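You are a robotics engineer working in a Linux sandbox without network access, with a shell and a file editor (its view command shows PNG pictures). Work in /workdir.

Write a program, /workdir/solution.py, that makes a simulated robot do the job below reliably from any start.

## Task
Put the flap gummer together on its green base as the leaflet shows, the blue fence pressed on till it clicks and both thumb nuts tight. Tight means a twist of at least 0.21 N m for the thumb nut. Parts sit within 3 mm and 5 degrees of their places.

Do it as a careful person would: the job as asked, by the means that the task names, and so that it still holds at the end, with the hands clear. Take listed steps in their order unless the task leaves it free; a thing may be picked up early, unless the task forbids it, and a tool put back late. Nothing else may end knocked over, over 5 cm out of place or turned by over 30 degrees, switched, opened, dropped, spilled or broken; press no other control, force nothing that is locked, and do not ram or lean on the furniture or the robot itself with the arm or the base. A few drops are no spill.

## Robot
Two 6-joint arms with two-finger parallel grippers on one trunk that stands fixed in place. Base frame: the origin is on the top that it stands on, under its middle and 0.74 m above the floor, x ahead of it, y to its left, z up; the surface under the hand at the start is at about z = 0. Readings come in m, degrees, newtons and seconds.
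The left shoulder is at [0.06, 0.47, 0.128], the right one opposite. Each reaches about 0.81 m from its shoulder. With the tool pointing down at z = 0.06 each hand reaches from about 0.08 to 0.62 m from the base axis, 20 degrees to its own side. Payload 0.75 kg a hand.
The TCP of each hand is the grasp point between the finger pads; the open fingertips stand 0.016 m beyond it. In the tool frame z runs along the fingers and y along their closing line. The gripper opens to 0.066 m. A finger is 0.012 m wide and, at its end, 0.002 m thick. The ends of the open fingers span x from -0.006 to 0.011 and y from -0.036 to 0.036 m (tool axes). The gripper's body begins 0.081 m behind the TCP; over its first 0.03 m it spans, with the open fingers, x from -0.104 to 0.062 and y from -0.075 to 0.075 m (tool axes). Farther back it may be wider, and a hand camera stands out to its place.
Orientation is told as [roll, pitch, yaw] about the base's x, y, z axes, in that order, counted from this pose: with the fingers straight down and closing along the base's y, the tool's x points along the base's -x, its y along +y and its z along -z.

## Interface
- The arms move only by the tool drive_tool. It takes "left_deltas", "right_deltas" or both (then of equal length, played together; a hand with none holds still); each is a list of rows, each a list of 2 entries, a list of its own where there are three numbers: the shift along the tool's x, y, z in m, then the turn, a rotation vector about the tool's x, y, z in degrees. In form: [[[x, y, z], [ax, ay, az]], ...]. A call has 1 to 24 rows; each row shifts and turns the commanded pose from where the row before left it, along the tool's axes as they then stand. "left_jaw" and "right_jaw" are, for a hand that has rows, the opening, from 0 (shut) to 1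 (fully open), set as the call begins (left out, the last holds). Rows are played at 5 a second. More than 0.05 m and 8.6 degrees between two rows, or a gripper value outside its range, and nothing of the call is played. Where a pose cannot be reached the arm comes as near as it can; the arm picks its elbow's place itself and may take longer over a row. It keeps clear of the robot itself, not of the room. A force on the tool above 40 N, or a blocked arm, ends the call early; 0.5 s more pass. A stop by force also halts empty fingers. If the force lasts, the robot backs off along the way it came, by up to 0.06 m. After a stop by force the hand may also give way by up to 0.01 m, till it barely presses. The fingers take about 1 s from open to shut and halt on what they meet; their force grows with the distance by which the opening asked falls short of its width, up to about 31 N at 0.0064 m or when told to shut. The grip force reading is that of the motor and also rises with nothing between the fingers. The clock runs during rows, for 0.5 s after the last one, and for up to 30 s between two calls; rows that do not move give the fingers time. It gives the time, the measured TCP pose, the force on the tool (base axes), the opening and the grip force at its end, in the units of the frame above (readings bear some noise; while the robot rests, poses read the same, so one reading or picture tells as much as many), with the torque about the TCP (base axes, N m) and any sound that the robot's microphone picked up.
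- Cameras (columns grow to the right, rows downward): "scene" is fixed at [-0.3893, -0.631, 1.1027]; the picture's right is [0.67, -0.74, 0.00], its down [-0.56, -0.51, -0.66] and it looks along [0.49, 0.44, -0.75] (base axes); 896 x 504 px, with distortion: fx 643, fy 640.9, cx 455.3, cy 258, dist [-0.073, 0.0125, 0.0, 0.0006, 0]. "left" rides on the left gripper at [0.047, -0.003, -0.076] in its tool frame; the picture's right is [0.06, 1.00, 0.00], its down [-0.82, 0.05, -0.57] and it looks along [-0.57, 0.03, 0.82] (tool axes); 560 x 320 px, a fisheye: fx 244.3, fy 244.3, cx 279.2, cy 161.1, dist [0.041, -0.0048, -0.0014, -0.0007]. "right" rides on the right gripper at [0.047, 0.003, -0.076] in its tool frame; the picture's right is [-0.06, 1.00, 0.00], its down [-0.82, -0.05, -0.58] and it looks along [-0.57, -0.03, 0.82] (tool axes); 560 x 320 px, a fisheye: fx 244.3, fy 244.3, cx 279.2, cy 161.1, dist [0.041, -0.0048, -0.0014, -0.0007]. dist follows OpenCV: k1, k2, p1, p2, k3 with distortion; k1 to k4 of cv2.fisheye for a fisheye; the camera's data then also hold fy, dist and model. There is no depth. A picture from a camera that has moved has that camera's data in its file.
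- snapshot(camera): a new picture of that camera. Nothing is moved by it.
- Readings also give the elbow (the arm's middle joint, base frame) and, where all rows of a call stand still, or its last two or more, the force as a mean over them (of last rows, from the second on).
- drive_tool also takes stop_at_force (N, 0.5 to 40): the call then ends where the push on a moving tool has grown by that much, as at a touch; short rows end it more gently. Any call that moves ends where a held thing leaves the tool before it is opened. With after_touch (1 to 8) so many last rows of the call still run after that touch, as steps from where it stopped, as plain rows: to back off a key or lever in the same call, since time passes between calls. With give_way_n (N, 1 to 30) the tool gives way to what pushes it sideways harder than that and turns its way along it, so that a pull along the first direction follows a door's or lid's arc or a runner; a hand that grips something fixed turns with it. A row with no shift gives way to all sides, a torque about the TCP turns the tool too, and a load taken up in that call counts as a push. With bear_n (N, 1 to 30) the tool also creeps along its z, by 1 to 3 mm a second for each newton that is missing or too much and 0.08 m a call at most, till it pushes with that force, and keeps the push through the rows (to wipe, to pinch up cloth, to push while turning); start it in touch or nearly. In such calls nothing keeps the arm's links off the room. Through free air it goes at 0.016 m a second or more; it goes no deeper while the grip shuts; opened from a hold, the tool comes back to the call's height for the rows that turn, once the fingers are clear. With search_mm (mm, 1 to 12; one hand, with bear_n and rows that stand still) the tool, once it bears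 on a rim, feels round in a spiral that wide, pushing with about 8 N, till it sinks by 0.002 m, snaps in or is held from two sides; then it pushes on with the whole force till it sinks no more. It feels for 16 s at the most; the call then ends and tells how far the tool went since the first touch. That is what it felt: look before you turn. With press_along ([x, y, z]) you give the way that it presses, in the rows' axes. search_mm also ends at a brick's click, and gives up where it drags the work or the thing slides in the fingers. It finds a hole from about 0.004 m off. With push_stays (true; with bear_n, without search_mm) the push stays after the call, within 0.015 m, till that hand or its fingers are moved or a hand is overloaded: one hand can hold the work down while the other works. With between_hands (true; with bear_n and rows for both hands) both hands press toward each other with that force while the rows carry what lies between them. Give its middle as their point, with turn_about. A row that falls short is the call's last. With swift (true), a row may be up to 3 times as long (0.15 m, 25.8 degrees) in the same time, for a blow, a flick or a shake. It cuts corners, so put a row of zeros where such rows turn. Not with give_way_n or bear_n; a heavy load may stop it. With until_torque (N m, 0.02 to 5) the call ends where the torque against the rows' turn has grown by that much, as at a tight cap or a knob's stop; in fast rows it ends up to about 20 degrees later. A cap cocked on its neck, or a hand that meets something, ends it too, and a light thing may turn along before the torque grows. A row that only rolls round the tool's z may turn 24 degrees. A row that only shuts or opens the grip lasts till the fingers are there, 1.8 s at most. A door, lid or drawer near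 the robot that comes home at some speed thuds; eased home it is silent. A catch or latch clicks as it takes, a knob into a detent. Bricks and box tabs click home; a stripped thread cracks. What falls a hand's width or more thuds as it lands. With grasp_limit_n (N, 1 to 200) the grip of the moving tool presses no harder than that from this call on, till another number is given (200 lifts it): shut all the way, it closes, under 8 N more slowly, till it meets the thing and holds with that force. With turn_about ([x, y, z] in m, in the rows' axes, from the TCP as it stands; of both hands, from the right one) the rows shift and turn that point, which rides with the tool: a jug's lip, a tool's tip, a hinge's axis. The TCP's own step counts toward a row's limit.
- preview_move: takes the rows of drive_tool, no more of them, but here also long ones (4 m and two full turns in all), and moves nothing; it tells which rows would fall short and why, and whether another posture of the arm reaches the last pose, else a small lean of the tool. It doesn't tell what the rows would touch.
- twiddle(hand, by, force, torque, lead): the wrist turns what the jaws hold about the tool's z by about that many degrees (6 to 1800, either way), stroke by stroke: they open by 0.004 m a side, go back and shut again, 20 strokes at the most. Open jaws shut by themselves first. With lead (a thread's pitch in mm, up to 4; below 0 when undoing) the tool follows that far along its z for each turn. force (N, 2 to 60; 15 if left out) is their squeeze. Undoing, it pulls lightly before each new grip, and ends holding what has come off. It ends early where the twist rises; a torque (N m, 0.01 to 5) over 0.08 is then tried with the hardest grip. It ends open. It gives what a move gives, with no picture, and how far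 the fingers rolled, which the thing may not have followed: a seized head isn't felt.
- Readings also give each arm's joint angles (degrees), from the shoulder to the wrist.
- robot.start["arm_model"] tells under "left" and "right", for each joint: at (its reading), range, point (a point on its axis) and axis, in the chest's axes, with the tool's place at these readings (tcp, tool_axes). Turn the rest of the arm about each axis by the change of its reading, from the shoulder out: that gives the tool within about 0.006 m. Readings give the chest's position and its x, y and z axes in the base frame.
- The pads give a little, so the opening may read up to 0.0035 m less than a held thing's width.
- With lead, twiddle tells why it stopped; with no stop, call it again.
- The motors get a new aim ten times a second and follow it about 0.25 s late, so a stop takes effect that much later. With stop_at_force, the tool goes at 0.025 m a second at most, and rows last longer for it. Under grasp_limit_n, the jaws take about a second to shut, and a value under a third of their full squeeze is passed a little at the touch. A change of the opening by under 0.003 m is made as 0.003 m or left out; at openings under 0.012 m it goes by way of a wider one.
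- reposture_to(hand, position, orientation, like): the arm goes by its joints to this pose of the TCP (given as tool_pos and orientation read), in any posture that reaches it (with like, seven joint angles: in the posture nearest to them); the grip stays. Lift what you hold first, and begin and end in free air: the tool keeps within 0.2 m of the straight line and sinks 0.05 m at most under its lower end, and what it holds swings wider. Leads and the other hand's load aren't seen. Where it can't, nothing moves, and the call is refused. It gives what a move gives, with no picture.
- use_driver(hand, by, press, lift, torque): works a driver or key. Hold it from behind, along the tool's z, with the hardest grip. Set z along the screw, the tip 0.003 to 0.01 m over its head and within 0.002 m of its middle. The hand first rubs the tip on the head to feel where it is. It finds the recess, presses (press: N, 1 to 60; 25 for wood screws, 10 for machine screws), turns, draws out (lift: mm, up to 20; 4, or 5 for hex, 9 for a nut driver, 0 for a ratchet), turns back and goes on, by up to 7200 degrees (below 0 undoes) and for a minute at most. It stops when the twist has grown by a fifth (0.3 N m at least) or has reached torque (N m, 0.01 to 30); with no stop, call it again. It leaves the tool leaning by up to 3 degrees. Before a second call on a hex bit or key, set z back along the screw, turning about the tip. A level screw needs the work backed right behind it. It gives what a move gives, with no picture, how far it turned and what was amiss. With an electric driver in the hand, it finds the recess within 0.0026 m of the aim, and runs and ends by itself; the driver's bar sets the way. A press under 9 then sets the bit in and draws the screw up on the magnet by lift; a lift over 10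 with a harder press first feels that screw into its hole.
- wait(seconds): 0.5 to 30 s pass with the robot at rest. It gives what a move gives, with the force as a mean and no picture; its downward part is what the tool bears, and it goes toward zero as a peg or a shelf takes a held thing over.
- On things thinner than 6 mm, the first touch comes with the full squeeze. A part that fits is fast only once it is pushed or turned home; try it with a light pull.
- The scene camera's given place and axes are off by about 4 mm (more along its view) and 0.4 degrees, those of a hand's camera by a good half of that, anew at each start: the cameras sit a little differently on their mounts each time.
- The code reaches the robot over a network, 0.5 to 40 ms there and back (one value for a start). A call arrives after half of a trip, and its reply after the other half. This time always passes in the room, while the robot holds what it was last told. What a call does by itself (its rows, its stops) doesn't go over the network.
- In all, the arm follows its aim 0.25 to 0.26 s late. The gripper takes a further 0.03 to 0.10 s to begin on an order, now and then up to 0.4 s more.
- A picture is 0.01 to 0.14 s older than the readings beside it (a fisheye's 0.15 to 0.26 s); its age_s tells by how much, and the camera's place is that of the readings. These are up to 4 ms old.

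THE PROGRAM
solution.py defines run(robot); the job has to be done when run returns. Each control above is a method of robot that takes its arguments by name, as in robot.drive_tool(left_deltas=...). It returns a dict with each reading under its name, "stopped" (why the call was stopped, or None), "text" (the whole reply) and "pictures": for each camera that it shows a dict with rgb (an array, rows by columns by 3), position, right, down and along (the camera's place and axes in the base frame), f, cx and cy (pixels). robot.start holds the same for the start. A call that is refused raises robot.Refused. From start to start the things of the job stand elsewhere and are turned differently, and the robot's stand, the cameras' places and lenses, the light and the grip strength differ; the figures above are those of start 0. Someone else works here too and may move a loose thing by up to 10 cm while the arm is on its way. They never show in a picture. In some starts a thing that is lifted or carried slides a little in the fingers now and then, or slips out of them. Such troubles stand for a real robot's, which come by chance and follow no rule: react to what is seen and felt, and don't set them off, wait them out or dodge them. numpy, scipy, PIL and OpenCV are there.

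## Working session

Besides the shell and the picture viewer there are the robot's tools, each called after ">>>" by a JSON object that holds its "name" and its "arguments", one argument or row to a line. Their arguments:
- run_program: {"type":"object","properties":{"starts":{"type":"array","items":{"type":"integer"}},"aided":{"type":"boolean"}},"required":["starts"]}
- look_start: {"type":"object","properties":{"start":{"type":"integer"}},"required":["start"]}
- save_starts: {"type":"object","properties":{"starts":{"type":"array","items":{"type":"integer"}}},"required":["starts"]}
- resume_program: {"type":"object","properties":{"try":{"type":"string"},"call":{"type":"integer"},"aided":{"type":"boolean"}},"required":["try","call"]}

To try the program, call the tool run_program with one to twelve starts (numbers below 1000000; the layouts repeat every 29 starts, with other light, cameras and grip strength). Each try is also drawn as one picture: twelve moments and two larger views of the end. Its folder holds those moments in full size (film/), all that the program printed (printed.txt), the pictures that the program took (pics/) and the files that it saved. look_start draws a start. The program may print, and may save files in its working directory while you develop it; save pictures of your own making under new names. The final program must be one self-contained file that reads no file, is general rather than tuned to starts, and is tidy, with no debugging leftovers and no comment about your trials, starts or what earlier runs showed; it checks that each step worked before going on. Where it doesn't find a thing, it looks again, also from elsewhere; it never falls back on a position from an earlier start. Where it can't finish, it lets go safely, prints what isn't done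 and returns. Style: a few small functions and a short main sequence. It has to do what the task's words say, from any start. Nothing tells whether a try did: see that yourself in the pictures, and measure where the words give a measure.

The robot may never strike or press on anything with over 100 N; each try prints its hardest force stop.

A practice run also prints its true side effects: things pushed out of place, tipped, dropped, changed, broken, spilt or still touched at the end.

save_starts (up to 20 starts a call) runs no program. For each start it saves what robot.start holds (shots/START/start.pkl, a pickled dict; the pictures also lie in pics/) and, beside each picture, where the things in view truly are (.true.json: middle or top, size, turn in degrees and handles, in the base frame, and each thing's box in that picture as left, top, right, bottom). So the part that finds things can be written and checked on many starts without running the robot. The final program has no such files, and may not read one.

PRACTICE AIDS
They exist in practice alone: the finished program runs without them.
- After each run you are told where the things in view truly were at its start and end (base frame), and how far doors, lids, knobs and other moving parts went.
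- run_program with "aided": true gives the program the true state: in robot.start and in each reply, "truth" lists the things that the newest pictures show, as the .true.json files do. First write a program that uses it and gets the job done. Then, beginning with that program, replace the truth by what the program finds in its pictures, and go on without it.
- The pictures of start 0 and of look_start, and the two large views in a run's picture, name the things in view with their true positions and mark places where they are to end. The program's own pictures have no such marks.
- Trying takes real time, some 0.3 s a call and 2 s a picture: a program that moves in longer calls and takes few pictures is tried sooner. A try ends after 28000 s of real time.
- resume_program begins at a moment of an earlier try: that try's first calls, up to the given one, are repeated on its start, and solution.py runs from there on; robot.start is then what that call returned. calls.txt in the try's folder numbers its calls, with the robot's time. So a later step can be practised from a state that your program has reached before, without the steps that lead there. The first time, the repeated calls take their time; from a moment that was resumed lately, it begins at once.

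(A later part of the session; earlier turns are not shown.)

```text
                                                                                                                                                                                                                                                                                                                                                                                                                                                                                                                                                                                                                                                                                                                                                                                                                                                                                                                                                                                                                                                                                                                                                                                                                                                                                                                                                                                                                                                                                                                                                            cpu 177 calls 1209 peak MB 365

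start 149: the program ran to its end; ended at 1487 s after 1036 calls; force stops 0; side effects: none; picture: runs/053_start149/film.png
truly, at the start (base frame, m): paste pan middle [0.168, 0.154, 0.011], turned -122.0 degrees; bearing block middle [0.159, 0.03, 0.018], turned -80.0 degrees; bearing block middle [0.423, -0.238, 0.018], turned -36.0 degrees; bearing block middle [0.158, -0.244, 0.018], turned -114.0 degrees; bearing block middle [0.326, -0.251, 0.018], turned 12.0 degrees; gumming roller middle [0.341, 0.365, 0.023], turned 3.0 degrees; rubber roller middle [0.296, 0.23, 0.018], turned -164.0 degrees; feed board middle [0.144, 0.307, 0.01], turned -94.0 degrees; delivery board middle [0.498, 0.371, 0.005], turned 92.0 degrees; bearing cap middle [0.48, 0.138, 0.008], turned -162.0 degrees; bearing cap middle [0.584, -0.195, 0.008], turned 55.0 degrees; tie bar middle [0.423, 0.059, 0.005], turned 97.0 degrees; paper fence middle [0.267, -0.233, 0.008], turned -32.0 degrees; thumb nut middle [0.085, -0.23, 0.008], turned -149.0 degrees; thumb nut middle [0.471, -0.116, 0.008], turned 63.0 degrees; roller rest middle [0.282, 0.335, 0.018], turned -90.0 degrees
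truly, at the end (base frame, m): paste pan middle [0.312, 0.05, 0.023], turned -90.0 degrees; bearing block middle [0.312, 0.122, 0.03], turned 90.0 degrees; bearing block middle [0.312, -0.022, 0.03], turned 90.0 degrees; bearing block middle [0.312, -0.022, 0.067], turned 90.0 degrees; bearing block middle [0.312, 0.122, 0.067], turned -90.0 degrees; gumming roller middle [0.312, 0.058, 0.044], turned 90.0 degrees; rubber roller middle [0.312, 0.05, 0.08], turned 90.0 degrees; feed board middle [0.252, 0.049, 0.062], turned -91.0 degrees; delivery board middle [0.372, 0.05, 0.057], turned 90.0 degrees; bearing cap middle [0.312, 0.123, 0.093], turned 90.0 degrees; bearing cap middle [0.313, -0.022, 0.093], turned 90.0 degrees; tie bar middle [0.331, 0.051, 0.106], turned 90.0 degrees; paper fence middle [0.253, 0.107, 0.07], turned 90.0 degrees; thumb nut middle [0.331, -0.022, 0.118], turned 128.0 degrees; thumb nut middle [0.331, 0.122, 0.118], turned -20.0 degrees; letter g block middle [0.377, -0.375, 0.012], turned -83.0 degrees
-0.4 0.0]
1002 !! drive_tool F [-1.0, 0.2, -0.1] {'stopped': 'stopped in row 19 (right hand): the torque grew by the amount asked; the commanded pose is now the measured one', 'stopped in row 19 (right hand)': 'the torque grew by the amount asked; the commanded pose is now the measured one'}
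1003   stroke 89.0 0.03 0.0294 True
1004    opened [0.8 -0.3 -0.2 | -0.0 0.2 0.0] 0.0
1009 MOVE tighten nut right score 0 turn
1014    base 0.82 653 [0.5 -0.3 -0.0 | -0.0 -0.2 0.0]
1014    nut 0.81 [0.2 0.3 0.5 | -0.0 0.0 0.0] aim [-0.9 -2.0 25.7 | 0.5 0.7 0.0]
1016    base 0.83 612 [0.7 -0.1 -0.3 | 0.1 -0.3 0.1]
1016    nut 0.80 [-0.3 0.2 -0.4 | -0.0 -0.0 0.0] aim [-1.3 0.0 19.8 | -0.1 -0.1 0.0]
1018    base 0.83 560 [0.4 -0.4 -0.1 | 0.1 -0.2 0.1]
1018    nut 0.81 [-0.2 0.1 -0.3 | 0.0 -0.0 0.0] aim [-0.5 -0.8 3.0 | 0.1 -0.2 -0.0]
1028   twists [ 0.24  0.12  0.14  0.08 -0.02  0.23  0.29  0.38] idle 0.06 w 0.0294  29.3
1029    opened [-0.3 0.3 0.2 | -0.1 -0.1 1.0] 0.0
                                                                                                                                                                                                                                                                                                                                                                                                                                                                                                                                                                                                                                                                                                                                                                                                                                                                                                                                                                                                                                                                                                                                                                                                                                                                                                                                                                                                                                                                                                                                                            cpu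 153 calls 1036 peak MB 369

start 150: the program ran to its end; ended at 1919 s after 809 calls; force stops 0; side effects: none; picture: runs/053_start150/film.png
truly, at the start (base frame, m): paste pan middle [0.113, 0.293, 0.011], turned -31.0 degrees; bearing block middle [0.1, 0.035, 0.018], turned -115.0 degrees; bearing block middle [0.435, 0.07, 0.018], turned 96.0 degrees; bearing block middle [0.436, 0.01, 0.018], turned 72.0 degrees; bearing block middle [0.315, -0.145, 0.018], turned -163.0 degrees; gumming roller middle [0.223, 0.322, 0.03], turned -92.0 degrees; rubber roller middle [0.301, 0.226, 0.018], turned 1.0 degrees; feed board middle [0.301, 0.503, 0.01], turned 34.0 degrees; delivery board middle [0.383, 0.277, 0.005], turned -83.0 degrees; bearing cap middle [0.446, -0.166, 0.008], turned 140.0 degrees; bearing cap middle [0.076, -0.239, 0.008], turned 25.0 degrees; tie bar middle [0.463, 0.221, 0.005], turned -93.0 degrees; paper fence middle [0.357, -0.207, 0.008], turned -59.0 degrees; thumb nut middle [0.136, -0.114, 0.008], turned 0.0 degrees; thumb nut middle [0.257, -0.222, 0.008], turned 139.0 degrees; roller rest middle [0.259, 0.33, 0.018], turned -92.0 degrees
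truly, at the end (base frame, m): paste pan middle [0.263, 0.049, 0.023], turned 90.0 degrees; bearing block middle [0.1, 0.035, 0.018], turned -115.0 degrees; bearing block middle [0.261, 0.123, 0.03], turned 90.0 degrees; bearing block middle [0.436, 0.01, 0.018], turned 72.0 degrees; bearing block middle [0.262, -0.022, 0.03], turned 90.0 degrees; gumming roller middle [0.411, 0.232, 0.019], turned -116.0 degrees; rubber roller middle [0.3, 0.227, 0.018], turned 1.0 degrees; feed board middle [0.301, 0.503, 0.01], turned 34.0 degrees; delivery board middle [0.371, 0.291, 0.005], turned -95.0 degrees; bearing cap middle [0.446, -0.166, 0.008], turned 140.0 degrees; bearing cap middle [0.076, -0.239, 0.008], turned 25.0 degrees; tie bar middle [0.463, 0.221, 0.005], turned -93.0 degrees; paper fence middle [0.357, -0.207, 0.008], turned -59.0 degrees; thumb nut middle [0.136, -0.114, 0.008], turned 0.0 degrees; thumb nut middle [0.257, -0.222, 0.008], turned 139.0 degrees; letter g block middle [0.327, -0.375, 0.012], turned -83.0 degrees
rip [18.7 0.0 13.9 | 0.0 -13.0 0.0] from [519.4 435.0 15.7 | 0.3 0.1 -149.1] to [262.0 46.8 43.5 | -0.0 -0.0 -90.6]
 791    follow 0.91 0.92 179 [4.1 0.4 -2.3 | -1.2 -2.8 -0.1]
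 793    follow 0.90 0.95 208 [0.3 -0.2 0.8 | -0.0 0.2 0.1]
 795    follow 0.91 0.87 236 [-0.2 -0.0 1.0 | 0.1 0.1 -0.0]
 795       trim [ 0.    0.    0.   -0.05  0.02 -0.11] [-0.1 -0.2  0.   0.1]
 798    grasp miss [-1.0 -0.5 1.3 | -0.1 0.1 -0.1]
 799    width 35.5 [-0.7 0.0 -0.5 | 0.0 0.4 0.0]
 801    held 0.86 205 [-0.2 0.1 -2.1 | -0.1 1.1 -0.1]
 804 !! drive_tool F [0.9, -2.0, -1.0] {'heard': 'thud'}
 805 DROPPED gumming roller [385.8 123.1 194.6 | 142.0 100.4 -9.2]
dropped for practice
giving up on the gumming roller; not done: fill gumming roller, fill feed board, fill delivery board, fill paper fence, fill bearing block, fill bearing block, fill rubber roller, fill bearing cap, fill bearing cap, fill tie bar, fill thumb nut, fill thumb nut, tighten thumb nut, tighten thumb nut
                                                                                                                                                                                                                                                                                                                                                                                                                                                                                                                                                                                                                                                                                                                                                                                                                                                                                                                                                                                                                                                                                                                                                                                                                                                                                                                                                                                                                                                                                                                                                            cpu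 103 calls 809 peak MB 454

start 151: the program ran to its end; ended at 1288 s after 961 calls; force stops 0; side effects: none; picture: runs/053_start151/film.png
truly, at the start (base frame, m): paste pan middle [0.466, 0.201, 0.011], turned 39.0 degrees; bearing block middle [0.244, 0.216, 0.018], turned -85.0 degrees; bearing block middle [0.136, -0.048, 0.018], turned 79.0 degrees; bearing block middle [0.099, 0.026, 0.018], turned 14.0 degrees; bearing block middle [0.409, -0.224, 0.018], turned -174.0 degrees; gumming roller middle [0.076, 0.237, 0.019], turned -57.0 degrees; rubber roller middle [0.483, 0.45, 0.028], turned -102.0 degrees; feed board middle [0.359, 0.526, 0.01], turned -37.0 degrees; delivery board middle [0.494, 0.408, 0.005], turned -92.0 degrees; bearing cap middle [0.477, -0.095, 0.008], turned 124.0 degrees; bearing cap middle [0.354, -0.272, 0.008], turned -147.0 degrees; tie bar middle [0.593, 0.396, 0.005], turned 74.0 degrees; paper fence middle [0.339, -0.172, 0.008], turned 29.0 degrees; thumb nut middle [0.068, -0.186, 0.008], turned 93.0 degrees; thumb nut middle [0.468, 0.026, 0.008], turned -73.0 degrees; roller rest middle [0.282, 0.335, 0.018], turned -90.0 degrees
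truly, at the end (base frame, m): paste pan middle [0.312, 0.05, 0.023], turned 90.0 degrees; bearing block middle [0.312, 0.122, 0.03], turned -90.0 degrees; bearing block middle [0.311, 0.123, 0.067], turned 90.0 degrees; bearing block middle [0.312, -0.022, 0.067], turned -90.0 degrees; bearing block middle [0.312, -0.021, 0.03], turned 90.0 degrees; gumming roller middle [0.312, 0.041, 0.044], turned -90.0 degrees; rubber roller middle [0.312, 0.049, 0.08], turned -90.0 degrees; feed board middle [0.252, 0.05, 0.062], turned -90.0 degrees; delivery board middle [0.372, 0.051, 0.057], turned -90.0 degrees; bearing cap middle [0.312, -0.022, 0.093], turned -90.0 degrees; bearing cap middle [0.312, 0.123, 0.093], turned -90.0 degrees; tie bar middle [0.331, 0.051, 0.106], turned 90.0 degrees; paper fence middle [0.252, 0.108, 0.07], turned -90.0 degrees; thumb nut middle [0.331, -0.022, 0.118], turned -36.0 degrees; thumb nut middle [0.332, 0.122, 0.118], turned 52.0 degrees; letter g block middle [0.377, -0.375, 0.012], turned -83.0 degrees
 0.0] aim [-2.1 -0.5 8.8 | -0.6 -0.8 0.0]
 932 !! drive_tool F [0.2, 1.7, 1.0] {'stopped': 'stopped in row 23 (right hand): the torque grew by the amount asked; the commanded pose is now the measured one', 'stopped in row 23 (right hand)': 'the torque grew by the amount asked; the commanded pose is now the measured one'}
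 933   stroke 134.0 0.0 0.0292 True
 934    opened [-0.0 -0.0 -0.1 | -0.0 0.0 -0.0] 0.0
 939 MOVE tighten nut right score 0 turn
 944    base 0.81 631 [-0.6 -1.2 0.0 | -0.2 -0.1 -0.1]
 944    nut 0.82 [0.4 -0.0 0.7 | -0.0 0.0 -0.0] aim [0.0 -1.0 32.4 | 0.0 0.3 0.0]
 946    base 0.87 626 [0.1 0.0 0.1 | -0.0 -0.2 -0.1]
 946    nut 0.81 [0.1 -0.2 -0.2 | 0.0 -0.0 -0.0] aim [0.3 -2.1 20.7 | 0.2 0.1 0.0]
 948    base 0.82 534 [0.2 -0.1 0.0 | 0.1 -0.1 -0.1]
 948    nut 0.75 [0.1 -0.0 -0.1 | 0.0 -0.0 -0.0] aim [1.2 -0.8 -1.1 | -0.0 0.1 -0.0]
 953   twists [0.12 0.36 0.42] idle 0.05 w 0.0292  32.6
 954    opened [-0.4 1.4 -0.4 | -0.4 -0.1 0.8] 0.0
                                                                                                                                                                                                                                                                                                                                                                                                                                                                                                                                                                                                                                                                                                                                                                                                                                                                                                                                                                                                                                                                                                                                                                                                                                                                                                                                                                                                                                                                                                                                                            cpu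 123 calls 961 peak MB 354

start 152: the program ran to its end; ended at 2963 s after 2029 calls; force stops 8, the hardest at 63 N; side effects: none; picture: runs/053_start152/film.png
truly, at the start (base frame, m): paste pan middle [0.421, 0.19, 0.011], turned 169.0 degrees; bearing block middle [0.515, -0.298, 0.018], turned 48.0 degrees; bearing block middle [0.312, -0.108, 0.018], turned -119.0 degrees; bearing block middle [0.211, -0.124, 0.018], turned -78.0 degrees; bearing block middle [0.418, -0.105, 0.018], turned -156.0 degrees; gumming roller middle [0.089, 0.298, 0.019], turned 47.0 degrees; rubber roller middle [0.129, 0.01, 0.018], turned -42.0 degrees; feed board middle [0.279, 0.494, 0.01], turned 11.0 degrees; delivery board middle [0.531, 0.435, 0.005], turned -154.0 degrees; bearing cap middle [0.1, -0.103, 0.008], turned -99.0 degrees; bearing cap middle [0.458, 0.082, 0.008], turned -161.0 degrees; tie bar middle [0.511, 0.176, 0.005], turned -92.0 degrees; paper fence middle [0.367, -0.203, 0.008], turned 39.0 degrees; thumb nut middle [0.418, 0.014, 0.008], turned -143.0 degrees; thumb nut middle [0.471, -0.182, 0.008], turned -12.0 degrees; blue spacer middle [0.277, -0.365, 0.01], turned -89.0 degrees
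truly, at the end (base frame, m): paste pan middle [0.313, 0.049, 0.023], turned -90.0 degrees; bearing block middle [0.313, -0.022, 0.067], turned -90.0 degrees; bearing block middle [0.312, -0.022, 0.03], turned 90.0 degrees; bearing block middle [0.312, 0.122, 0.03], turned -90.0 degrees; bearing block middle [0.312, 0.122, 0.067], turned 90.0 degrees; gumming roller middle [0.312, 0.042, 0.044], turned -90.0 degrees; rubber roller middle [0.312, 0.05, 0.08], turned 90.0 degrees; feed board middle [0.252, 0.05, 0.062], turned -90.0 degrees; delivery board middle [0.372, 0.05, 0.057], turned -90.0 degrees; bearing cap middle [0.312, -0.022, 0.093], turned 90.0 degrees; bearing cap middle [0.312, 0.122, 0.093], turned 90.0 degrees; tie bar middle [0.331, 0.05, 0.106], turned -90.0 degrees; paper fence middle [0.252, 0.108, 0.07], turned 90.0 degrees; thumb nut middle [0.331, 0.122, 0.118], turned -140.0 degrees; thumb nut middle [0.331, -0.022, 0.118], turned 72.0 degrees; letter g block middle [0.377, -0.375, 0.012], turned -83.0 degrees
'stopped in row 8 (right hand)': 'the force on the tool passed its limit at 63 N (the readings are from after the stop); the commanded pose is now the measured one'}
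2022    base 0.83 347 [0.2 -0.5 -0.6 | 0.0 -0.2 -0.1]
2022    nut 0.71 [-0.4 -0.6 -2.8 | 0.0 -0.0 -0.0] aim [25.4 23.4 -3.2 | -0.7 5.2 -0.0]
2023 !! drive_tool F [0.5, 0.3, -1.1] {'stopped': 'stopped in row 7 (right hand): the force on the tool passed its limit at 40 N (the readings are from after the stop); the commanded pose is now the measured one', 'stops so far': '8, the hardest at 63 N', 'stopped in row 7 (right hand)': 'the force on the tool passed its limit at 40 N (the readings are from after the stop); the commanded pose is now the measured one'}
the right arm stopped: stopped in row 7 (right hand): the force on the tool passed its limit at 40 N (the readings are from after the stop); the commanded pose is now the measured one
giving up on the thumb nut; not done: tighten thumb nut
                                                                                                                                                                                                                                                                                                                                                                                                                                                                                                                                                                                                                                                                                                                                                                                                                                                                                                                                                                                                                                                                                                                                                                                                                                                                                                                                                                                                                                                                                                                                                            cpu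 281 calls 2029 peak MB 592

start 153: the program ran to its end; ended at 1742 s after 1216 calls; force stops 0; side effects: none; picture: runs/053_start153/film.png
truly, at the start (base frame, m): paste pan middle [0.41, 0.5, 0.011], turned -32.0 degrees; bearing block middle [0.257, -0.199, 0.018], turned -37.0 degrees; bearing block middle [0.38, -0.097, 0.018], turned -124.0 degrees; bearing block middle [0.495, -0.263, 0.018], turned 111.0 degrees; bearing block middle [0.31, -0.303, 0.018], turned -103.0 degrees; gumming roller middle [0.062, 0.167, 0.019], turned 104.0 degrees; rubber roller middle [0.425, 0.15, 0.018], turned 138.0 degrees; feed board middle [0.485, 0.381, 0.01], turned 2.0 degrees; delivery board middle [0.593, 0.499, 0.005], turned -111.0 degrees; bearing cap middle [0.175, -0.219, 0.008], turned -80.0 degrees; bearing cap middle [0.345, -0.234, 0.008], turned -7.0 degrees; tie bar middle [0.442, 0.231, 0.005], turned -72.0 degrees; paper fence middle [0.149, 0.006, 0.008], turned -40.0 degrees; thumb nut middle [0.48, -0.194, 0.008], turned -163.0 degrees; thumb nut middle [0.258, -0.116, 0.008], turned -137.0 degrees; roller rest middle [0.282, 0.335, 0.018], turned -90.0 degrees
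truly, at the end (base frame, m): paste pan middle [0.312, 0.05, 0.023], turned -89.0 degrees; bearing block middle [0.312, 0.122, 0.067], turned -90.0 degrees; bearing block middle [0.312, -0.022, 0.067], turned 90.0 degrees; bearing block middle [0.311, 0.122, 0.03], turned -90.0 degrees; bearing block middle [0.312, -0.022, 0.03], turned 90.0 degrees; gumming roller middle [0.311, 0.041, 0.044], turned -90.0 degrees; rubber roller middle [0.312, 0.05, 0.08], turned -90.0 degrees; feed board middle [0.252, 0.05, 0.062], turned -90.0 degrees; delivery board middle [0.373, 0.05, 0.057], turned -90.0 degrees; bearing cap middle [0.312, -0.022, 0.093], turned -90.0 degrees; bearing cap middle [0.312, 0.123, 0.093], turned -90.0 degrees; tie bar middle [0.331, 0.051, 0.106], turned -90.0 degrees; paper fence middle [0.252, 0.108, 0.07], turned -90.0 degrees; thumb nut middle [0.331, -0.022, 0.118], turned -53.0 degrees; thumb nut middle [0.331, 0.122, 0.118], turned -154.0 degrees; letter g block middle [0.377, -0.375, 0.012], turned -83.0 degrees
0.3 0.7 -0.3 | 0.2 0.2 0.0]
1183 !! drive_tool F [0.0, 0.4, -0.5] {'stopped': 'stopped in row 20 (right hand): the torque grew by the amount asked; the commanded pose is now the measured one', 'stopped in row 20 (right hand)': 'the torque grew by the amount asked; the commanded pose is now the measured one'}
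1184   stroke 96.0 0.04 0.03 True
1185    opened [-0.2 0.8 0.6 | -0.2 -0.0 0.0] 0.0
1190 MOVE tighten nut right score 0 turn
1195    base 0.79 654 [0.0 0.2 0.4 | 0.1 -0.4 -0.2]
1195    nut 0.77 [0.3 0.4 0.1 | -0.0 0.0 0.0] aim [-0.8 -1.1 27.9 | 0.3 0.4 0.0]
1197    base 0.86 625 [0.0 -0.0 0.2 | 0.3 -0.4 -0.1]
1197    nut 0.81 [0.3 0.2 -0.4 | -0.0 0.0 0.0] aim [1.3 1.2 20.1 | -0.1 0.1 -0.0]
1199    base 0.81 531 [-0.3 -0.2 -0.1 | 0.2 -0.2 -0.1]
1199    nut 0.78 [0.1 0.1 -0.5 | 0.1 0.0 0.0] aim [2.2 0.1 -2.4 | 0.1 0.2 0.0]
1209   twists [0.18 0.26 0.24 0.18 0.12 0.18 0.34 0.36] idle 0.07 w 0.0294  31.2
1210    opened [-0.1 1.2 -0.3 | -0.4 -0.1 1.0] 0.0
                                                                                                                                                                                                                                                                                                                                                                                                                                                                                                                                                                                                                                                                                                                                                                                                                                                                                                                                                                                                                                                                                                                                                                                                                                                                                                                                                                                                                                                                                                                                                            cpu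 205 calls 1216 peak MB 655

start 154: the program ran to its end; ended at 1313 s after 961 calls; force stops 0; side effects: gm nut1 was dropped, not set down; gm gum was dropped, not set down; picture: runs/053_start154/film.png
truly, at the start (base frame, m): paste pan middle [0.059, 0.133, 0.011], turned 101.0 degrees; bearing block middle [0.485, -0.28, 0.018], turned 91.0 degrees; bearing block middle [0.281, -0.156, 0.018], turned 108.0 degrees; bearing block middle [0.352, -0.225, 0.018], turned -80.0 degrees; bearing block middle [0.456, -0.175, 0.018], turned -106.0 degrees; gumming roller middle [0.4, 0.247, 0.019], turned -5.0 degrees; rubber roller middle [0.404, 0.406, 0.018], turned 108.0 degrees; feed board middle [0.545, 0.42, 0.01], turned 82.0 degrees; delivery board middle [0.514, 0.541, 0.005], turned -173.0 degrees; bearing cap middle [0.461, -0.02, 0.008], turned 0.0 degrees; bearing cap middle [0.285, -0.285, 0.008], turned -61.0 degrees; tie bar middle [0.443, 0.207, 0.005], turned -97.0 degrees; paper fence middle [0.513, -0.12, 0.008], turned -14.0 degrees; thumb nut middle [0.217, -0.101, 0.008], turned -35.0 degrees; thumb nut middle [0.16, -0.169, 0.008], turned -135.0 degrees; roller rest middle [0.282, 0.338, 0.018], turned -89.0 degrees
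truly, at the end (base frame, m): paste pan middle [0.312, 0.05, 0.023], turned 90.0 degrees; bearing block middle [0.312, -0.022, 0.03], turned 90.0 degrees; bearing block middle [0.312, 0.123, 0.067], turned 90.0 degrees; bearing block middle [0.312, 0.123, 0.03], turned 90.0 degrees; bearing block middle [0.312, -0.022, 0.067], turned 90.0 degrees; gumming roller middle [0.312, 0.042, 0.044], turned -90.0 degrees; rubber roller middle [0.312, 0.05, 0.08], turned 90.0 degrees; feed board middle [0.252, 0.05, 0.062], turned -90.0 degrees; delivery board middle [0.463, 0.053, 0.005], turned -107.0 degrees; bearing cap middle [0.312, 0.123, 0.093], turned -90.0 degrees; bearing cap middle [0.312, -0.022, 0.093], turned 90.0 degrees; tie bar middle [0.331, 0.051, 0.106], turned 90.0 degrees; paper fence middle [0.253, 0.108, 0.07], turned -90.0 degrees; thumb nut middle [0.482, 0.162, 0.008], turned 22.0 degrees; thumb nut middle [0.331, -0.022, 0.126], turned -46.0 degrees; letter f block middle [0.383, -0.44, 0.012], turned -92.0 degrees
.0]
the fingers missed the thumb nut
 921 MOVE tighten nut left score 0 turn
 926    base 0.59 265 [-1.0 0.7 -0.5 | -0.2 0.1 0.2]
 926    nut 0.04 [-0.0 -0.1 2.5 | 0.0 0.0 -0.0] aim [0.3 4.8 28.1 | 0.0 0.4 0.0]
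the thumb nut does not show on its stud
 931 MOVE tighten nut left score 0 turn
 936    base 0.61 278 [-1.3 0.9 -0.4 | -0.3 0.2 0.4]
 936    nut 0.07 [0.2 -0.4 0.7 | 0.0 0.0 -0.0] aim [-2.1 1.2 34.2 | -0.1 -0.4 0.0]
the thumb nut does not show on its stud
 941 MOVE tighten nut left score 0 turn
 946    base 0.62 274 [-1.3 0.5 -0.2 | -0.5 0.2 0.2]
 946    nut 0.02 [0.0 0.1 4.6 | -0.0 0.0 0.0] aim [-1.6 3.2 24.1 | 0.3 0.2 0.0]
the thumb nut does not show on its stud
 951 MOVE tighten nut left score 0 turn
 956    base 0.59 266 [-1.0 0.6 -0.5 | -0.3 0.1 0.4]
 956    nut 0.04 [0.1 0.1 3.8 | -0.0 0.0 0.0] aim [-2.1 2.1 30.5 | -0.5 0.1 -0.0]
the thumb nut does not show on its stud
giving up on the thumb nut; not done: tighten thumb nut, tighten thumb nut
                                                                                                                                                                                                                                                                                                                                                                                                                                                                                                                                                                                                                                                                                                                                                                                                                                                                                                                                                                                                                                                                                                                                                                                                                                                                                                                                                                                                                                                                                                                                                            cpu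 146 calls 961 peak MB 375

start 155: the program ran to its end; ended at 1197 s after 841 calls; force stops 0; side effects: none; picture: runs/053_start155/film.png
truly, at the start (base frame, m): paste pan middle [0.365, 0.412, 0.011], turned -110.0 degrees; bearing block middle [0.379, 0.266, 0.018], turned 37.0 degrees; bearing block middle [0.121, 0.016, 0.018], turned 168.0 degrees; bearing block middle [0.14, 0.147, 0.018], turned -143.0 degrees; bearing block middle [0.264, -0.031, 0.018], turned 25.0 degrees; gumming roller middle [0.191, 0.324, 0.019], turned 159.0 degrees; rubber roller middle [0.551, 0.359, 0.018], turned -174.0 degrees; feed board middle [0.377, 0.561, 0.01], turned -90.0 degrees; delivery board middle [0.519, 0.518, 0.005], turned -120.0 degrees; bearing cap middle [0.345, -0.02, 0.008], turned 12.0 degrees; bearing cap middle [0.429, -0.024, 0.008], turned -153.0 degrees; tie bar middle [0.45, 0.329, 0.005], turned -93.0 degrees; paper fence middle [0.277, -0.296, 0.008], turned -172.0 degrees; thumb nut middle [0.347, -0.178, 0.008], turned 158.0 degrees; thumb nut middle [0.393, 0.098, 0.008], turned -56.0 degrees; leaflet middle [0.516, -0.47, 0.133], turned -90.0 degrees
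truly, at the end (base frame, m): paste pan middle [0.261, 0.151, 0.023], turned -90.0 degrees; bearing block middle [0.262, 0.222, 0.03], turned -90.0 degrees; bearing block middle [0.262, 0.078, 0.067], turned -90.0 degrees; bearing block middle [0.262, 0.077, 0.03], turned 90.0 degrees; bearing block middle [0.262, 0.222, 0.067], turned -90.0 degrees; gumming roller middle [0.262, 0.142, 0.044], turned -90.0 degrees; rubber roller middle [0.262, 0.149, 0.08], turned -90.0 degrees; feed board middle [0.202, 0.15, 0.062], turned -90.0 degrees; delivery board middle [0.322, 0.149, 0.057], turned -90.0 degrees; bearing cap middle [0.263, 0.222, 0.093], turned -90.0 degrees; bearing cap middle [0.262, 0.078, 0.093], turned 90.0 degrees; tie bar middle [0.281, 0.15, 0.106], turned -90.0 degrees; paper fence middle [0.202, 0.208, 0.07], turned 90.0 degrees; thumb nut middle [0.281, 0.078, 0.118], turned -129.0 degrees; thumb nut middle [0.281, 0.222, 0.118], turned 11.0 degrees; letter e block middle [0.327, -0.405, 0.012], turned -92.0 degrees
 0.5 | -0.0 0.1 0.0] aim [-2.7 -0.1 0.5 | 0.3 0.1 0.0]
 813 !! drive_tool F [-0.1, -1.1, 0.5] {'stopped': 'stopped in row 19 (left hand): the torque grew by the amount asked; the commanded pose is now the measured one', 'stopped in row 19 (left hand)': 'the torque grew by the amount asked; the commanded pose is now the measured one'}
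 814   stroke 82.0 0.01 0.0297 True
 815    opened [0.0 -0.4 0.0 | 0.1 0.1 0.1] 0.2
 820 MOVE tighten nut left score 0 turn
 825    base 0.77 544 [0.5 -0.4 -0.1 | -0.1 -0.4 -0.2]
 825    nut 0.92 [0.5 -0.1 0.3 | 0.0 0.0 0.0] aim [0.3 0.0 28.6 | 0.4 0.4 0.0]
 827    base 0.70 494 [0.2 -0.1 -0.4 | 0.1 -0.3 -0.1]
 827    nut 0.75 [0.6 -0.0 0.2 | 0.0 0.1 -0.0] aim [0.2 0.1 19.1 | 0.3 0.2 0.0]
 829    base 0.69 477 [-0.1 0.4 -0.4 | 0.2 -0.2 -0.0]
 829    nut 0.69 [0.5 0.0 0.1 | 0.0 0.1 -0.0] aim [-0.1 0.2 1.3 | 0.3 0.2 0.0]
 834   twists [0.1  0.28 0.32 0.46] idle 0.05 w 0.029  32.9
 835    opened [0.2 0.9 0.2 | -0.1 -0.2 1.0] 0.1
                                                                                                                                                                                                                                                                                                                                                                                                                                                                                                                                                                                                                                                                                                                                                                                                                                                                                                                                                                                                                                                                                                                                                                                                                                                                                                                                                                                                                                                                                                                                                            cpu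 114 calls 841 peak MB 354
```

```bash
cd /workdir && timeout 300 python drops.py 053 2>&1 | cut -c1-230 | awk '!seen[$0]++' | head -120
```

```text
== 053_start144
      94 base [263.5 2.2 0.0 | 0.0 0.0 0.3]
349      paper fence tool [199.  63. 183.] [([218.0, 29.0, 21.0], 71)] -> no paper fence is to be seen
         no paper fence is to be seen
         giving up on the paper fence; not done: fill paper fence, fill bearing
== 053_start145
      86 base [311.7 -1.8 0.0 | 0.0 0.0 0.2]
171      bearing block tool [313. -72. 195.] [([276.0, -166.0, 28.0], 90)] ->  188 MOVE bearing block right score -1.7 seat  [329.2 -200.6 -0.0 | 0.0 0.0 155.4] to [311
         the bearing block lies another way up
667      bearing cap tool [190. -82.  96.] [([200.0, -121.0, 9.0], 90)] ->  676 MOVE bearing cap* right score -5.0 relay  [198.5 -117.9 0.0 | 0.0 0.0 142.0] to [408.
849      thumb nut tool [183.  26.  84.] [([184.0, 16.0, 8.0], 0)] ->  858 MOVE thumb nut left score -1.2 seat  [180.5 17.4 0.0 | 0.0 0.0 -0.0] to [327.3 73.8 1
906      thumb nut tool [ 250. -162.   82.] [([262.0, -196.0, 8.0], 180)] ->  915 MOVE thumb nut right score -0.0 seat  [258.8 -196.0 0.0 | 0.0 0.0 148.2] to [328.2 -7
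         the fingers missed the thumb nut
         giving up on the thumb nut; not done: tighten thumb nut
== 053_start146
      91 base [265.4 100.4 0.0 | 0.0 0.0 -0.0]
205      gumming roller tool [260. 110. 214.] [([226.0, 150.0, 57.0], 80)] ->  213 MOVE gumming roller left score -3.4 seat  [223.7 158.0 54.6 | 1.2 2.5 -48.8] to [265.
287      delivery board tool [323. 107. 105.] [([398.0, 112.0, 11.0], 15)] ->  300 MOVE delivery board left score -0.0 seat  [401.8 112.8 0.0 | 0.0 0.0 68.6] to [326.1 
533      bearing cap tool [289.  -2. 185.] [([386.0, -132.0, 9.0], 90)] ->  547 MOVE thumb nut right score -4.4 relay  [401.9 -179.6 0.0 | 0.0 0.0 0.7] to [228.1 -63
== 053_start147
      98 base [315.3 198.6 0.0 | 0.0 0.0 -0.8]
         the paste pan is not where it was
490      bearing cap tool [250.  39.  78.] [([320.0, 13.0, 8.0], 0)] ->  502 MOVE bearing cap left score -1.0 seat  [322.0 10.4 0.1 | 0.0 0.0 172.1] to [313.4 127
549      tie bar tool [354. 220. 174.] [([442.0, 247.0, 5.0], 180)] ->  561 MOVE tie bar left score -2.0 seat  [444.1 243.4 0.0 | 0.0 0.0 69.6] to [333.4 198.6 1
== 053_start148
      90 base [312.1 46.3 0.0 | 0.0 0.0 0.3]
138      bearing block tool [294. 182. 185.] [([410.0, 199.0, 9.0], 90)] ->  147 MOVE bearing block* left score -4.1 relay  [408.7 196.9 0.5 | -0.0 -0.0 -103.9] to [5
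241      bearing block tool [314. -21. 194.] [([373.0, -243.0, 18.0], 0), ([305.0, -138.0, 18.0], 0), ([346.0, -188.0, 9.0], 90)] ->  253 MOVE bearing block right score -1.7 seat  [308.3 -137.0 0.9 | 0.0 0.0 39.6] to [312.2
307      gumming roller tool [315.  36. 153.] [([310.0, 67.0, 80.0], 106)] ->  342 MOVE gumming roller left score -0.0 seat  [310.5 73.7 75.1 | -18.4 -18.0 -89.8] to [3
469      paper fence tool [172.  30.  89.] [([177.0, 49.0, 8.0], 0)] ->  481 MOVE paper fence left score -0.6 seat  [176.4 45.3 0.0 | 0.0 0.0 168.6] to [251.6 105
         the bearing block is not where it was
756      rubber roller tool [398. 178. 159.] [([421.0, 253.0, 18.0], 3)] ->  765 MOVE rubber roller left score -0.0 seat  [419.0 250.2 18.1 | 1.8 -0.9 125.6] to [311.
871      bearing cap tool [358. -59. 189.] [([385.0, -94.0, 8.0], 0)] ->  880 MOVE bearing cap right score -2.8 seat  [384.3 -96.2 0.0 | 0.0 0.0 97.4] to [311.6 -2
== 053_start149
      91 base [310.4 50.6 0.0 | 0.0 0.0 0.2]
108      tie bar tool [340. -92. 184.] [([465.0, -2.0, 5.0], 180)] ->  122 MOVE paste pan left score -2.0 seat  [167.3 154.4 0.0 | 0.0 0.0 58.0] to [310.4 50.6 
165      bearing block tool [199. 187. 138.] [([178.0, 156.0, 18.0], 0)] ->  175 MOVE bearing block left score -1.7 seat  [174.9 157.0 0.0 | 0.0 0.0 133.5] to [309.9 
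266      gumming roller tool [352. 146. 275.] [([358.0, 174.0, 31.0], 68)] ->  274 MOVE gumming roller left score -1.7 seat  [342.9 168.9 18.1 | 20.8 -6.9 142.1] to [30
412      paper fence tool [248. 101. 120.] [([187.0, 187.0, 7.0], 90)] ->  421 MOVE paper fence* left score -6.7 relay  [182.4 185.5 0.0 | 0.0 0.0 170.3] to [511.1 
== 053_start150
      89 base [261.2 47.2 0.0 | 0.0 0.0 -0.4]
107      paste pan tool [260.  42. 218.] [([218.0, 31.0, 43.0], 155)] ->  124 MOVE paste pan* left score -2.6 relay  [214.8 22.7 12.7 | 0.0 -0.0 -0.0] to [535.8 38
         no clear way for the left arm
         the gumming roller does not go onto its guides
         the gumming roller has slid off its guides
805      gumming roller tool [386. 131. 196.] [([411.0, 232.0, 19.0], 97)] -> giving up on the gumming roller; not done: fill gumming roller, fill feed board, fill deli
         giving up on the gumming roller; not done: fill gumming roller, fill f
== 053_start151
      89 base [317.3 52.3 0.0 | 0.0 0.0 0.3]
209      gumming roller tool [183.  96. 174.] [([149.0, 127.0, 19.0], 8)] ->  218 MOVE gumming roller left score -0.4 seat  [150.7 135.7 18.1 | 0.3 0.4 -69.5] to [315.
633 real thumb nut tool [467.  30.  79.] [([489.0, 52.0, 8.0], 0)] ->  643 MOVE thumb nut left score -4.8 relay  [492.3 54.1 0.0 | 0.0 0.0 0.7] to [459.3 103.3 
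663      thumb nut tool [461.  98.  86.] [([448.0, 146.0, 8.0], 180)] ->  672 MOVE thumb nut left score -0.0 seat  [449.7 148.5 0.0 | 0.0 0.0 -0.1] to [333.8 123.4
== 053_start152
      89 base [315.1 50.8 0.0 | 0.0 0.0 0.3]
162      bearing block tool [294. -97. 141.] [([342.0, -181.0, 9.0], 90)] ->  171 MOVE bearing block* right score -4.1 relay  [345.4 -182.0 0.2 | 0.0 0.0 65.7] to [125
         the bearing block has been moved
324      feed board tool [225. 205. 146.] [([276.0, 234.0, 36.0], 22)] ->  341 MOVE feed board* left score -2.8 relay  [277.8 237.1 -0.9 | -0.0 0.0 -0.0] to [341.0 
479      paper fence tool [180.  20.  89.] [([175.0, 31.0, 7.0], 90)] ->  490 MOVE paper fence* left score -25.2 relay  [177.8 28.8 0.0 | 0.0 0.0 82.7] to [123.4 2
         the paper fence does not click, so it may have fallen upside down
1295      tie bar tool [328.  50. 178.] [([376.0, 79.0, 67.0], 0)] -> 1304 MOVE tie bar left score -6.8 seat  [377.7 78.6 61.0 | 0.0 0.0 89.7] to [333.0 51.0 10
1351      thumb nut tool [214. 213.  84.] [([210.0, 201.0, 8.0], 0)] -> 1360 MOVE thumb nut left score -0.0 seat  [211.4 200.6 0.0 | 0.0 0.0 0.0] to [332.6 123.1 
1407      thumb nut tool [332. -24. 176.] [([528.0, -72.0, 8.0], 180)] -> 1436 MOVE thumb nut right score -6.9 relay  [532.3 -70.6 0.0 | 0.0 0.0 18.5] to [392.1 -10
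         the right arm stopped: stopped in row 7 (right hand): the force on the
== 053_start153
      91 base [311.4 50.8 0.0 | 0.0 0.0 0.2]
111      paste pan tool [429. 174. 183.] [([478.0, 277.0, 16.0], 12)] ->  123 MOVE paste pan left score -2.0 seat  [476.2 278.5 0.0 | 0.0 0.0 123.3] to [311.4 50.8
318 real feed board tool [268. 218. 150.] [([304.0, 243.0, 39.0], 25)] ->  335 MOVE rubber roller left score -4.9 relay  [425.5 150.2 18.1 | -1.2 0.4 138.5] to [155
490      bearing block tool [194.  27.  99.] [([170.0, -8.0, 28.0], 90)] ->  501 MOVE bearing block right score -4.8 relay  [253.5 -198.9 0.0 | 0.0 0.0 54.1] to [170.
920 real thumb nut tool [ 478. -193.   78.] [([481.0, -192.0, 8.0], 0)] ->  931 MOVE thumb nut left score -6.0 relay  [255.5 -118.1 0.0 | 0.0 0.0 -0.0] to [247.3 201
1000      thumb nut tool [396. -76. 184.] [([442.0, -128.0, 8.0], 0)] -> 1009 MOVE thumb nut right score -0.8 seat  [439.7 -128.9 -0.0 | 0.0 0.0 -0.3] to [328.8 -2
== 053_start154
      91 base [314.0 53.6 0.0 | 0.0 0.0 0.3]
161      bearing block tool [192. -10. 109.] [([173.0, -26.0, 18.0], 0)] ->  172 MOVE bearing block left score -2.6 seat  [178.2 -25.6 0.0 | 0.0 0.0 15.9] to [313.7 1
262      gumming roller tool [346. 102. 216.] [([395.0, 179.0, 19.0], 16)] ->  270 MOVE gumming roller left score -0.4 seat  [385.4 184.0 18.8 | -0.4 -1.0 -40.6] to [31
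         the paper fence is not where it was
448      bearing block tool [197.  -6. 101.] [([182.0, -25.0, 18.0], 0)] ->  457 MOVE bearing block* right score -5.5 relay  [185.0 -23.6 0.0 | 0.0 0.0 9.3] to [434.6
655      tie bar tool [329.  47. 174.] [([364.0, 70.0, 67.0], 0)] ->  665 MOVE tie bar left score -17.8 relay  [368.8 71.6 61.3 | 0.0 0.0 88.9] to [474.1 129.9
758      thumb nut tool [361. 129. 186.] [([520.0, 171.0, 8.0], 180)] ->  778 MOVE thumb nut left score -0.2 seat  [520.2 171.2 0.0 | 0.0 0.0 111.2] to [335.2 124.
         the thumb nut does not show on its stud
         giving up on the thumb nut; not done: tighten thumb nut, tighten thumb
== 053_start155
      93 base [261.8 146.3 0.0 | 0.0 0.0 -0.7]
262      delivery board tool [418. 302.  93.] [([435.0, 373.0, 14.0], 13)] ->  276 MOVE delivery board left score -2.8 seat  [436.9 368.6 4.5 | 0.0 0.0 72.9] to [321.5 
```

```bash
cd /workdir && grep -n -E "MOVE|!!|^[a-z]|twists|DROPPED" runs/053_start152/printed.txt | tail -42 | cut -c1-190; echo; grep -n -A14 "MOVE tighten" runs/053_start152/printed.txt | tail -60 | head -34 | cut -c1-170
```

```text
912:dropped for practice
916:1436 MOVE thumb nut right score -6.9 relay grip [2.5 0.0 20.6 | 31.3 0.0 177.3] from [532.3 -70.6 0.0 | 0.0 0.0 18.5] to [392.1 -106.3 0.0 | -0.0 -0.0 -118.1]
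932:1463 MOVE thumb nut right score -1.1 seat grip [-1.0 0.0 19.5 | 0.0 0.0 180.0] from [393.2 -105.6 -3.6 | -0.0 -0.0 -118.2] to [333.4 -21.0 111.0 | 0.0 0.0 -89.7]
957:1495 MOVE tighten nut left score 0 turn
964:1511   twists [0.04 0.05 0.05 0.03 0.02] idle 0.03 w 0.03  33.4
986:1552 !! drive_tool F [0.3, -2.0, 3.7] {'stopped': 'stopped in row 20 (left hand): the torque grew by the amount asked; the commanded pose is now the measured one', 'stopped in row 20 (le
989:1559 MOVE tighten nut left score 0 turn
996:1571   twists [0.31 0.42] idle 0.05 w 0.0294  33.3
998:1578 MOVE tighten nut right score 0 turn
1005:1593   twists [-0.01 -0.04 -0.04 -0.02  0.  ] idle 0.08 w 0.03  33.1
1033:the fingers missed the thumb nut
1034:1650 MOVE tighten nut right score 0 turn
1041:1665   twists [ 0.01  0.01 -0.04  0.    0.03] idle 0.07 w 0.0298  33.2
1079:1740 MOVE tighten nut right score 0 turn
1086:1755   twists [0.01 0.05 0.05 0.02 0.04] idle 0.06 w 0.0298  33.0
1087:1756 !! drive_tool F [0.0, -0.6, -0.4] {'stopped': 'stopped in row 11 (right hand): the torque grew by the amount asked; the commanded pose is now the measured one', 'stopped in row 11 
1090:1762 MOVE tighten nut right score 0 turn
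1097:1777   twists [-0.    0.01 -0.02 -0.    0.01] idle 0.08 w 0.03  33.4
1101:the fingers missed the thumb nut
1102:1788 MOVE tighten nut right score 0 turn
1109:1803   twists [ 0.04  0.04 -0.01  0.05 -0.01] idle 0.06 w 0.03  32.7
1111:1806 !! drive_tool F [1.6, 4.1, 2.0] {'stopped': 'stopped in row 8 (right hand): the force on the tool passed its limit at 61 N (the readings are from after the stop); the commanded pos
1114:1809 !! drive_tool F [0.4, 0.8, -0.1] {'stopped': 'stopped in row 7 (right hand): the force on the tool passed its limit at 40 N (the readings are from after the stop); the commanded po
1115:the right arm stopped: stopped in row 7 (right hand): the force on the tool passed its limit at 40 N (the readings are from after the stop); the commanded pose is now the measured one
1116:1815 MOVE tighten nut right score 0 turn
1123:1830   twists [ 0.05 -0.    0.02 -0.   -0.02] idle 0.06 w 0.0298  32.7
1146:1875 !! drive_tool F [-1.8, -5.3, -0.8] {'stopped': 'stopped in row 8 (right hand): the force on the tool passed its limit at 60 N (the readings are from after the stop); the commanded 
1162:1908 MOVE tighten nut right score 0 turn
1169:1923   twists [-0.03 -0.02  0.03  0.    0.01] idle 0.06 w 0.0296  33.0
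1186:1954 !! drive_tool F [2.7, 4.4, 0.7] {'stopped': 'stopped in row 8 (right hand): the force on the tool passed its limit at 60 N (the readings are from after the stop); the commanded pos
1189:1957 !! drive_tool F [1.4, 1.5, -0.6] {'stopped': 'stopped in row 7 (right hand): the force on the tool passed its limit at 40 N (the readings are from after the stop); the commanded po
1190:the right arm stopped: stopped in row 7 (right hand): the force on the tool passed its limit at 40 N (the readings are from after the stop); the commanded pose is now the measured one
1191:1963 MOVE tighten nut right score 0 turn
1198:1978   twists [0.03 0.03 0.02 0.   0.02] idle 0.06 w 0.0298  32.7
1200:1981 !! drive_tool F [3.9, 4.7, 1.2] {'stopped': 'stopped in row 8 (right hand): the force on the tool passed its limit at 62 N (the readings are from after the stop); the commanded pos
1203:the fingers missed the thumb nut
1204:1990 MOVE tighten nut right score 0 turn
1211:2005   twists [ 0.02  0.03  0.04 -0.01  0.02] idle 0.06 w 0.0294  32.6
1219:2020 !! drive_tool F [3.9, 5.0, 0.5] {'stopped': 'stopped in row 8 (right hand): the force on the tool passed its limit at 63 N (the readings are from after the stop); the commanded pos
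1222:2023 !! drive_tool F [0.5, 0.3, -1.1] {'stopped': 'stopped in row 7 (right hand): the force on the tool passed its limit at 40 N (the readings are from after the stop); the commanded po
1223:the right arm stopped: stopped in row 7 (right hand): the force on the tool passed its limit at 40 N (the readings are from after the stop); the commanded pose is now the measured one
1224:giving up on the thumb nut; not done: tighten thumb nut

1116:1815 MOVE tighten nut right score 0 turn
1117-1820    base 0.79 618 [-0.2 -0.2 -1.0 | 0.0 -0.1 -0.2]
1118-1820    nut 0.85 [0.3 -0.1 -2.0 | 0.0 0.0 0.0] aim [1.1 0.4 35.8 | 0.1 0.3 0.0]
1119-1822    base 0.81 570 [-0.7 -0.1 -1.0 | 0.2 -0.0 -0.2]
1120-1822    nut 0.79 [-0.0 0.0 -2.9 | 0.0 0.0 -0.0] aim [-1.1 -0.4 20.0 | -0.1 0.1 -0.0]
1121-1824    base 0.82 529 [-0.4 -0.6 -0.8 | 0.1 -0.0 -0.1]
1122-1824    nut 0.78 [0.2 0.1 -2.3 | 0.0 0.0 -0.0] aim [0.2 0.7 0.8 | -0.1 -0.0 0.0]
1123-1830   twists [ 0.05 -0.    0.02 -0.   -0.02] idle 0.06 w 0.0298  32.7
1124-1831   stroke 140.0 0.03 0.0298 False
1125-1834    base 0.83 539 [-0.8 -0.6 -0.8 | 0.1 -0.0 0.0]
1126-1834    nut 0.78 [-0.1 0.5 -2.5 | 0.0 0.0 0.0] aim [2.6 -0.5 0.9 | 0.3 -0.2 -0.0]
1127-1837   stroke 140.0 0.09 0.0292 False
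1128-1840    base 0.79 495 [-0.8 -0.6 -0.8 | 0.1 0.0 -0.1]
1129-1840    nut 0.75 [1.0 0.7 -2.7 | -0.0 0.0 -0.0] aim [-2.3 -1.0 -1.2 | -0.3 -0.0 0.0]
1130-1843   stroke 140.0 0.05 0.0298 False
--
1162:1908 MOVE tighten nut right score 0 turn
1163-1913    base 0.80 633 [-0.3 -0.1 -1.1 | 0.1 0.2 -0.1]
1164-1913    nut 0.85 [0.1 0.9 -1.8 | -0.1 0.0 -0.0] aim [-1.8 -1.4 33.3 | 0.2 0.1 0.0]
1165-1915    base 0.79 578 [-0.5 -0.4 -0.6 | 0.1 0.2 -0.1]
1166-1915    nut 0.81 [-0.3 0.7 -2.9 | -0.0 -0.0 -0.0] aim [-1.0 0.3 19.0 | -0.1 0.2 -0.0]
1167-1917    base 0.84 526 [-0.6 -0.4 -0.7 | 0.1 0.2 -0.0]
1168-1917    nut 0.74 [0.1 0.8 -2.4 | -0.0 -0.0 -0.0] aim [0.5 -0.2 0.2 | -0.2 -0.0 0.0]
1169-1923   twists [-0.03 -0.02  0.03  0.    0.01] idle 0.06 w 0.0296  33.0
1170-1924   stroke 140.0 0.06 0.0296 False
1171-1927    base 0.83 523 [-1.9 -1.3 -0.9 | 0.0 0.4 0.5]
1172-1927    nut 0.76 [-0.3 0.9 -2.5 | -0.0 -0.0 0.0] aim [0.5 0.4 1.5 | 0.0 -0.4 -0.0]
1173-1930   stroke 140.0 0.1 0.03 False
1174-1933    base 0.84 528 [-1.2 -0.1 -0.5 | 0.2 0.4 0.6]
1175-1933    nut 0.78 [0.6 0.8 -2.2 | -0.0 0.0 -0.0] aim [-1.2 -0.4 -0.7 | -0.2 -0.0 0.0]
1176-1935   stroke 140.0 0.06 0.0296 False
--
1191:1963 MOVE tighten nut right score 0 turn
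1192-1968    base 0.79 619 [-0.9 -1.5 -1.1 | -0.1 0.0 -0.3]
```

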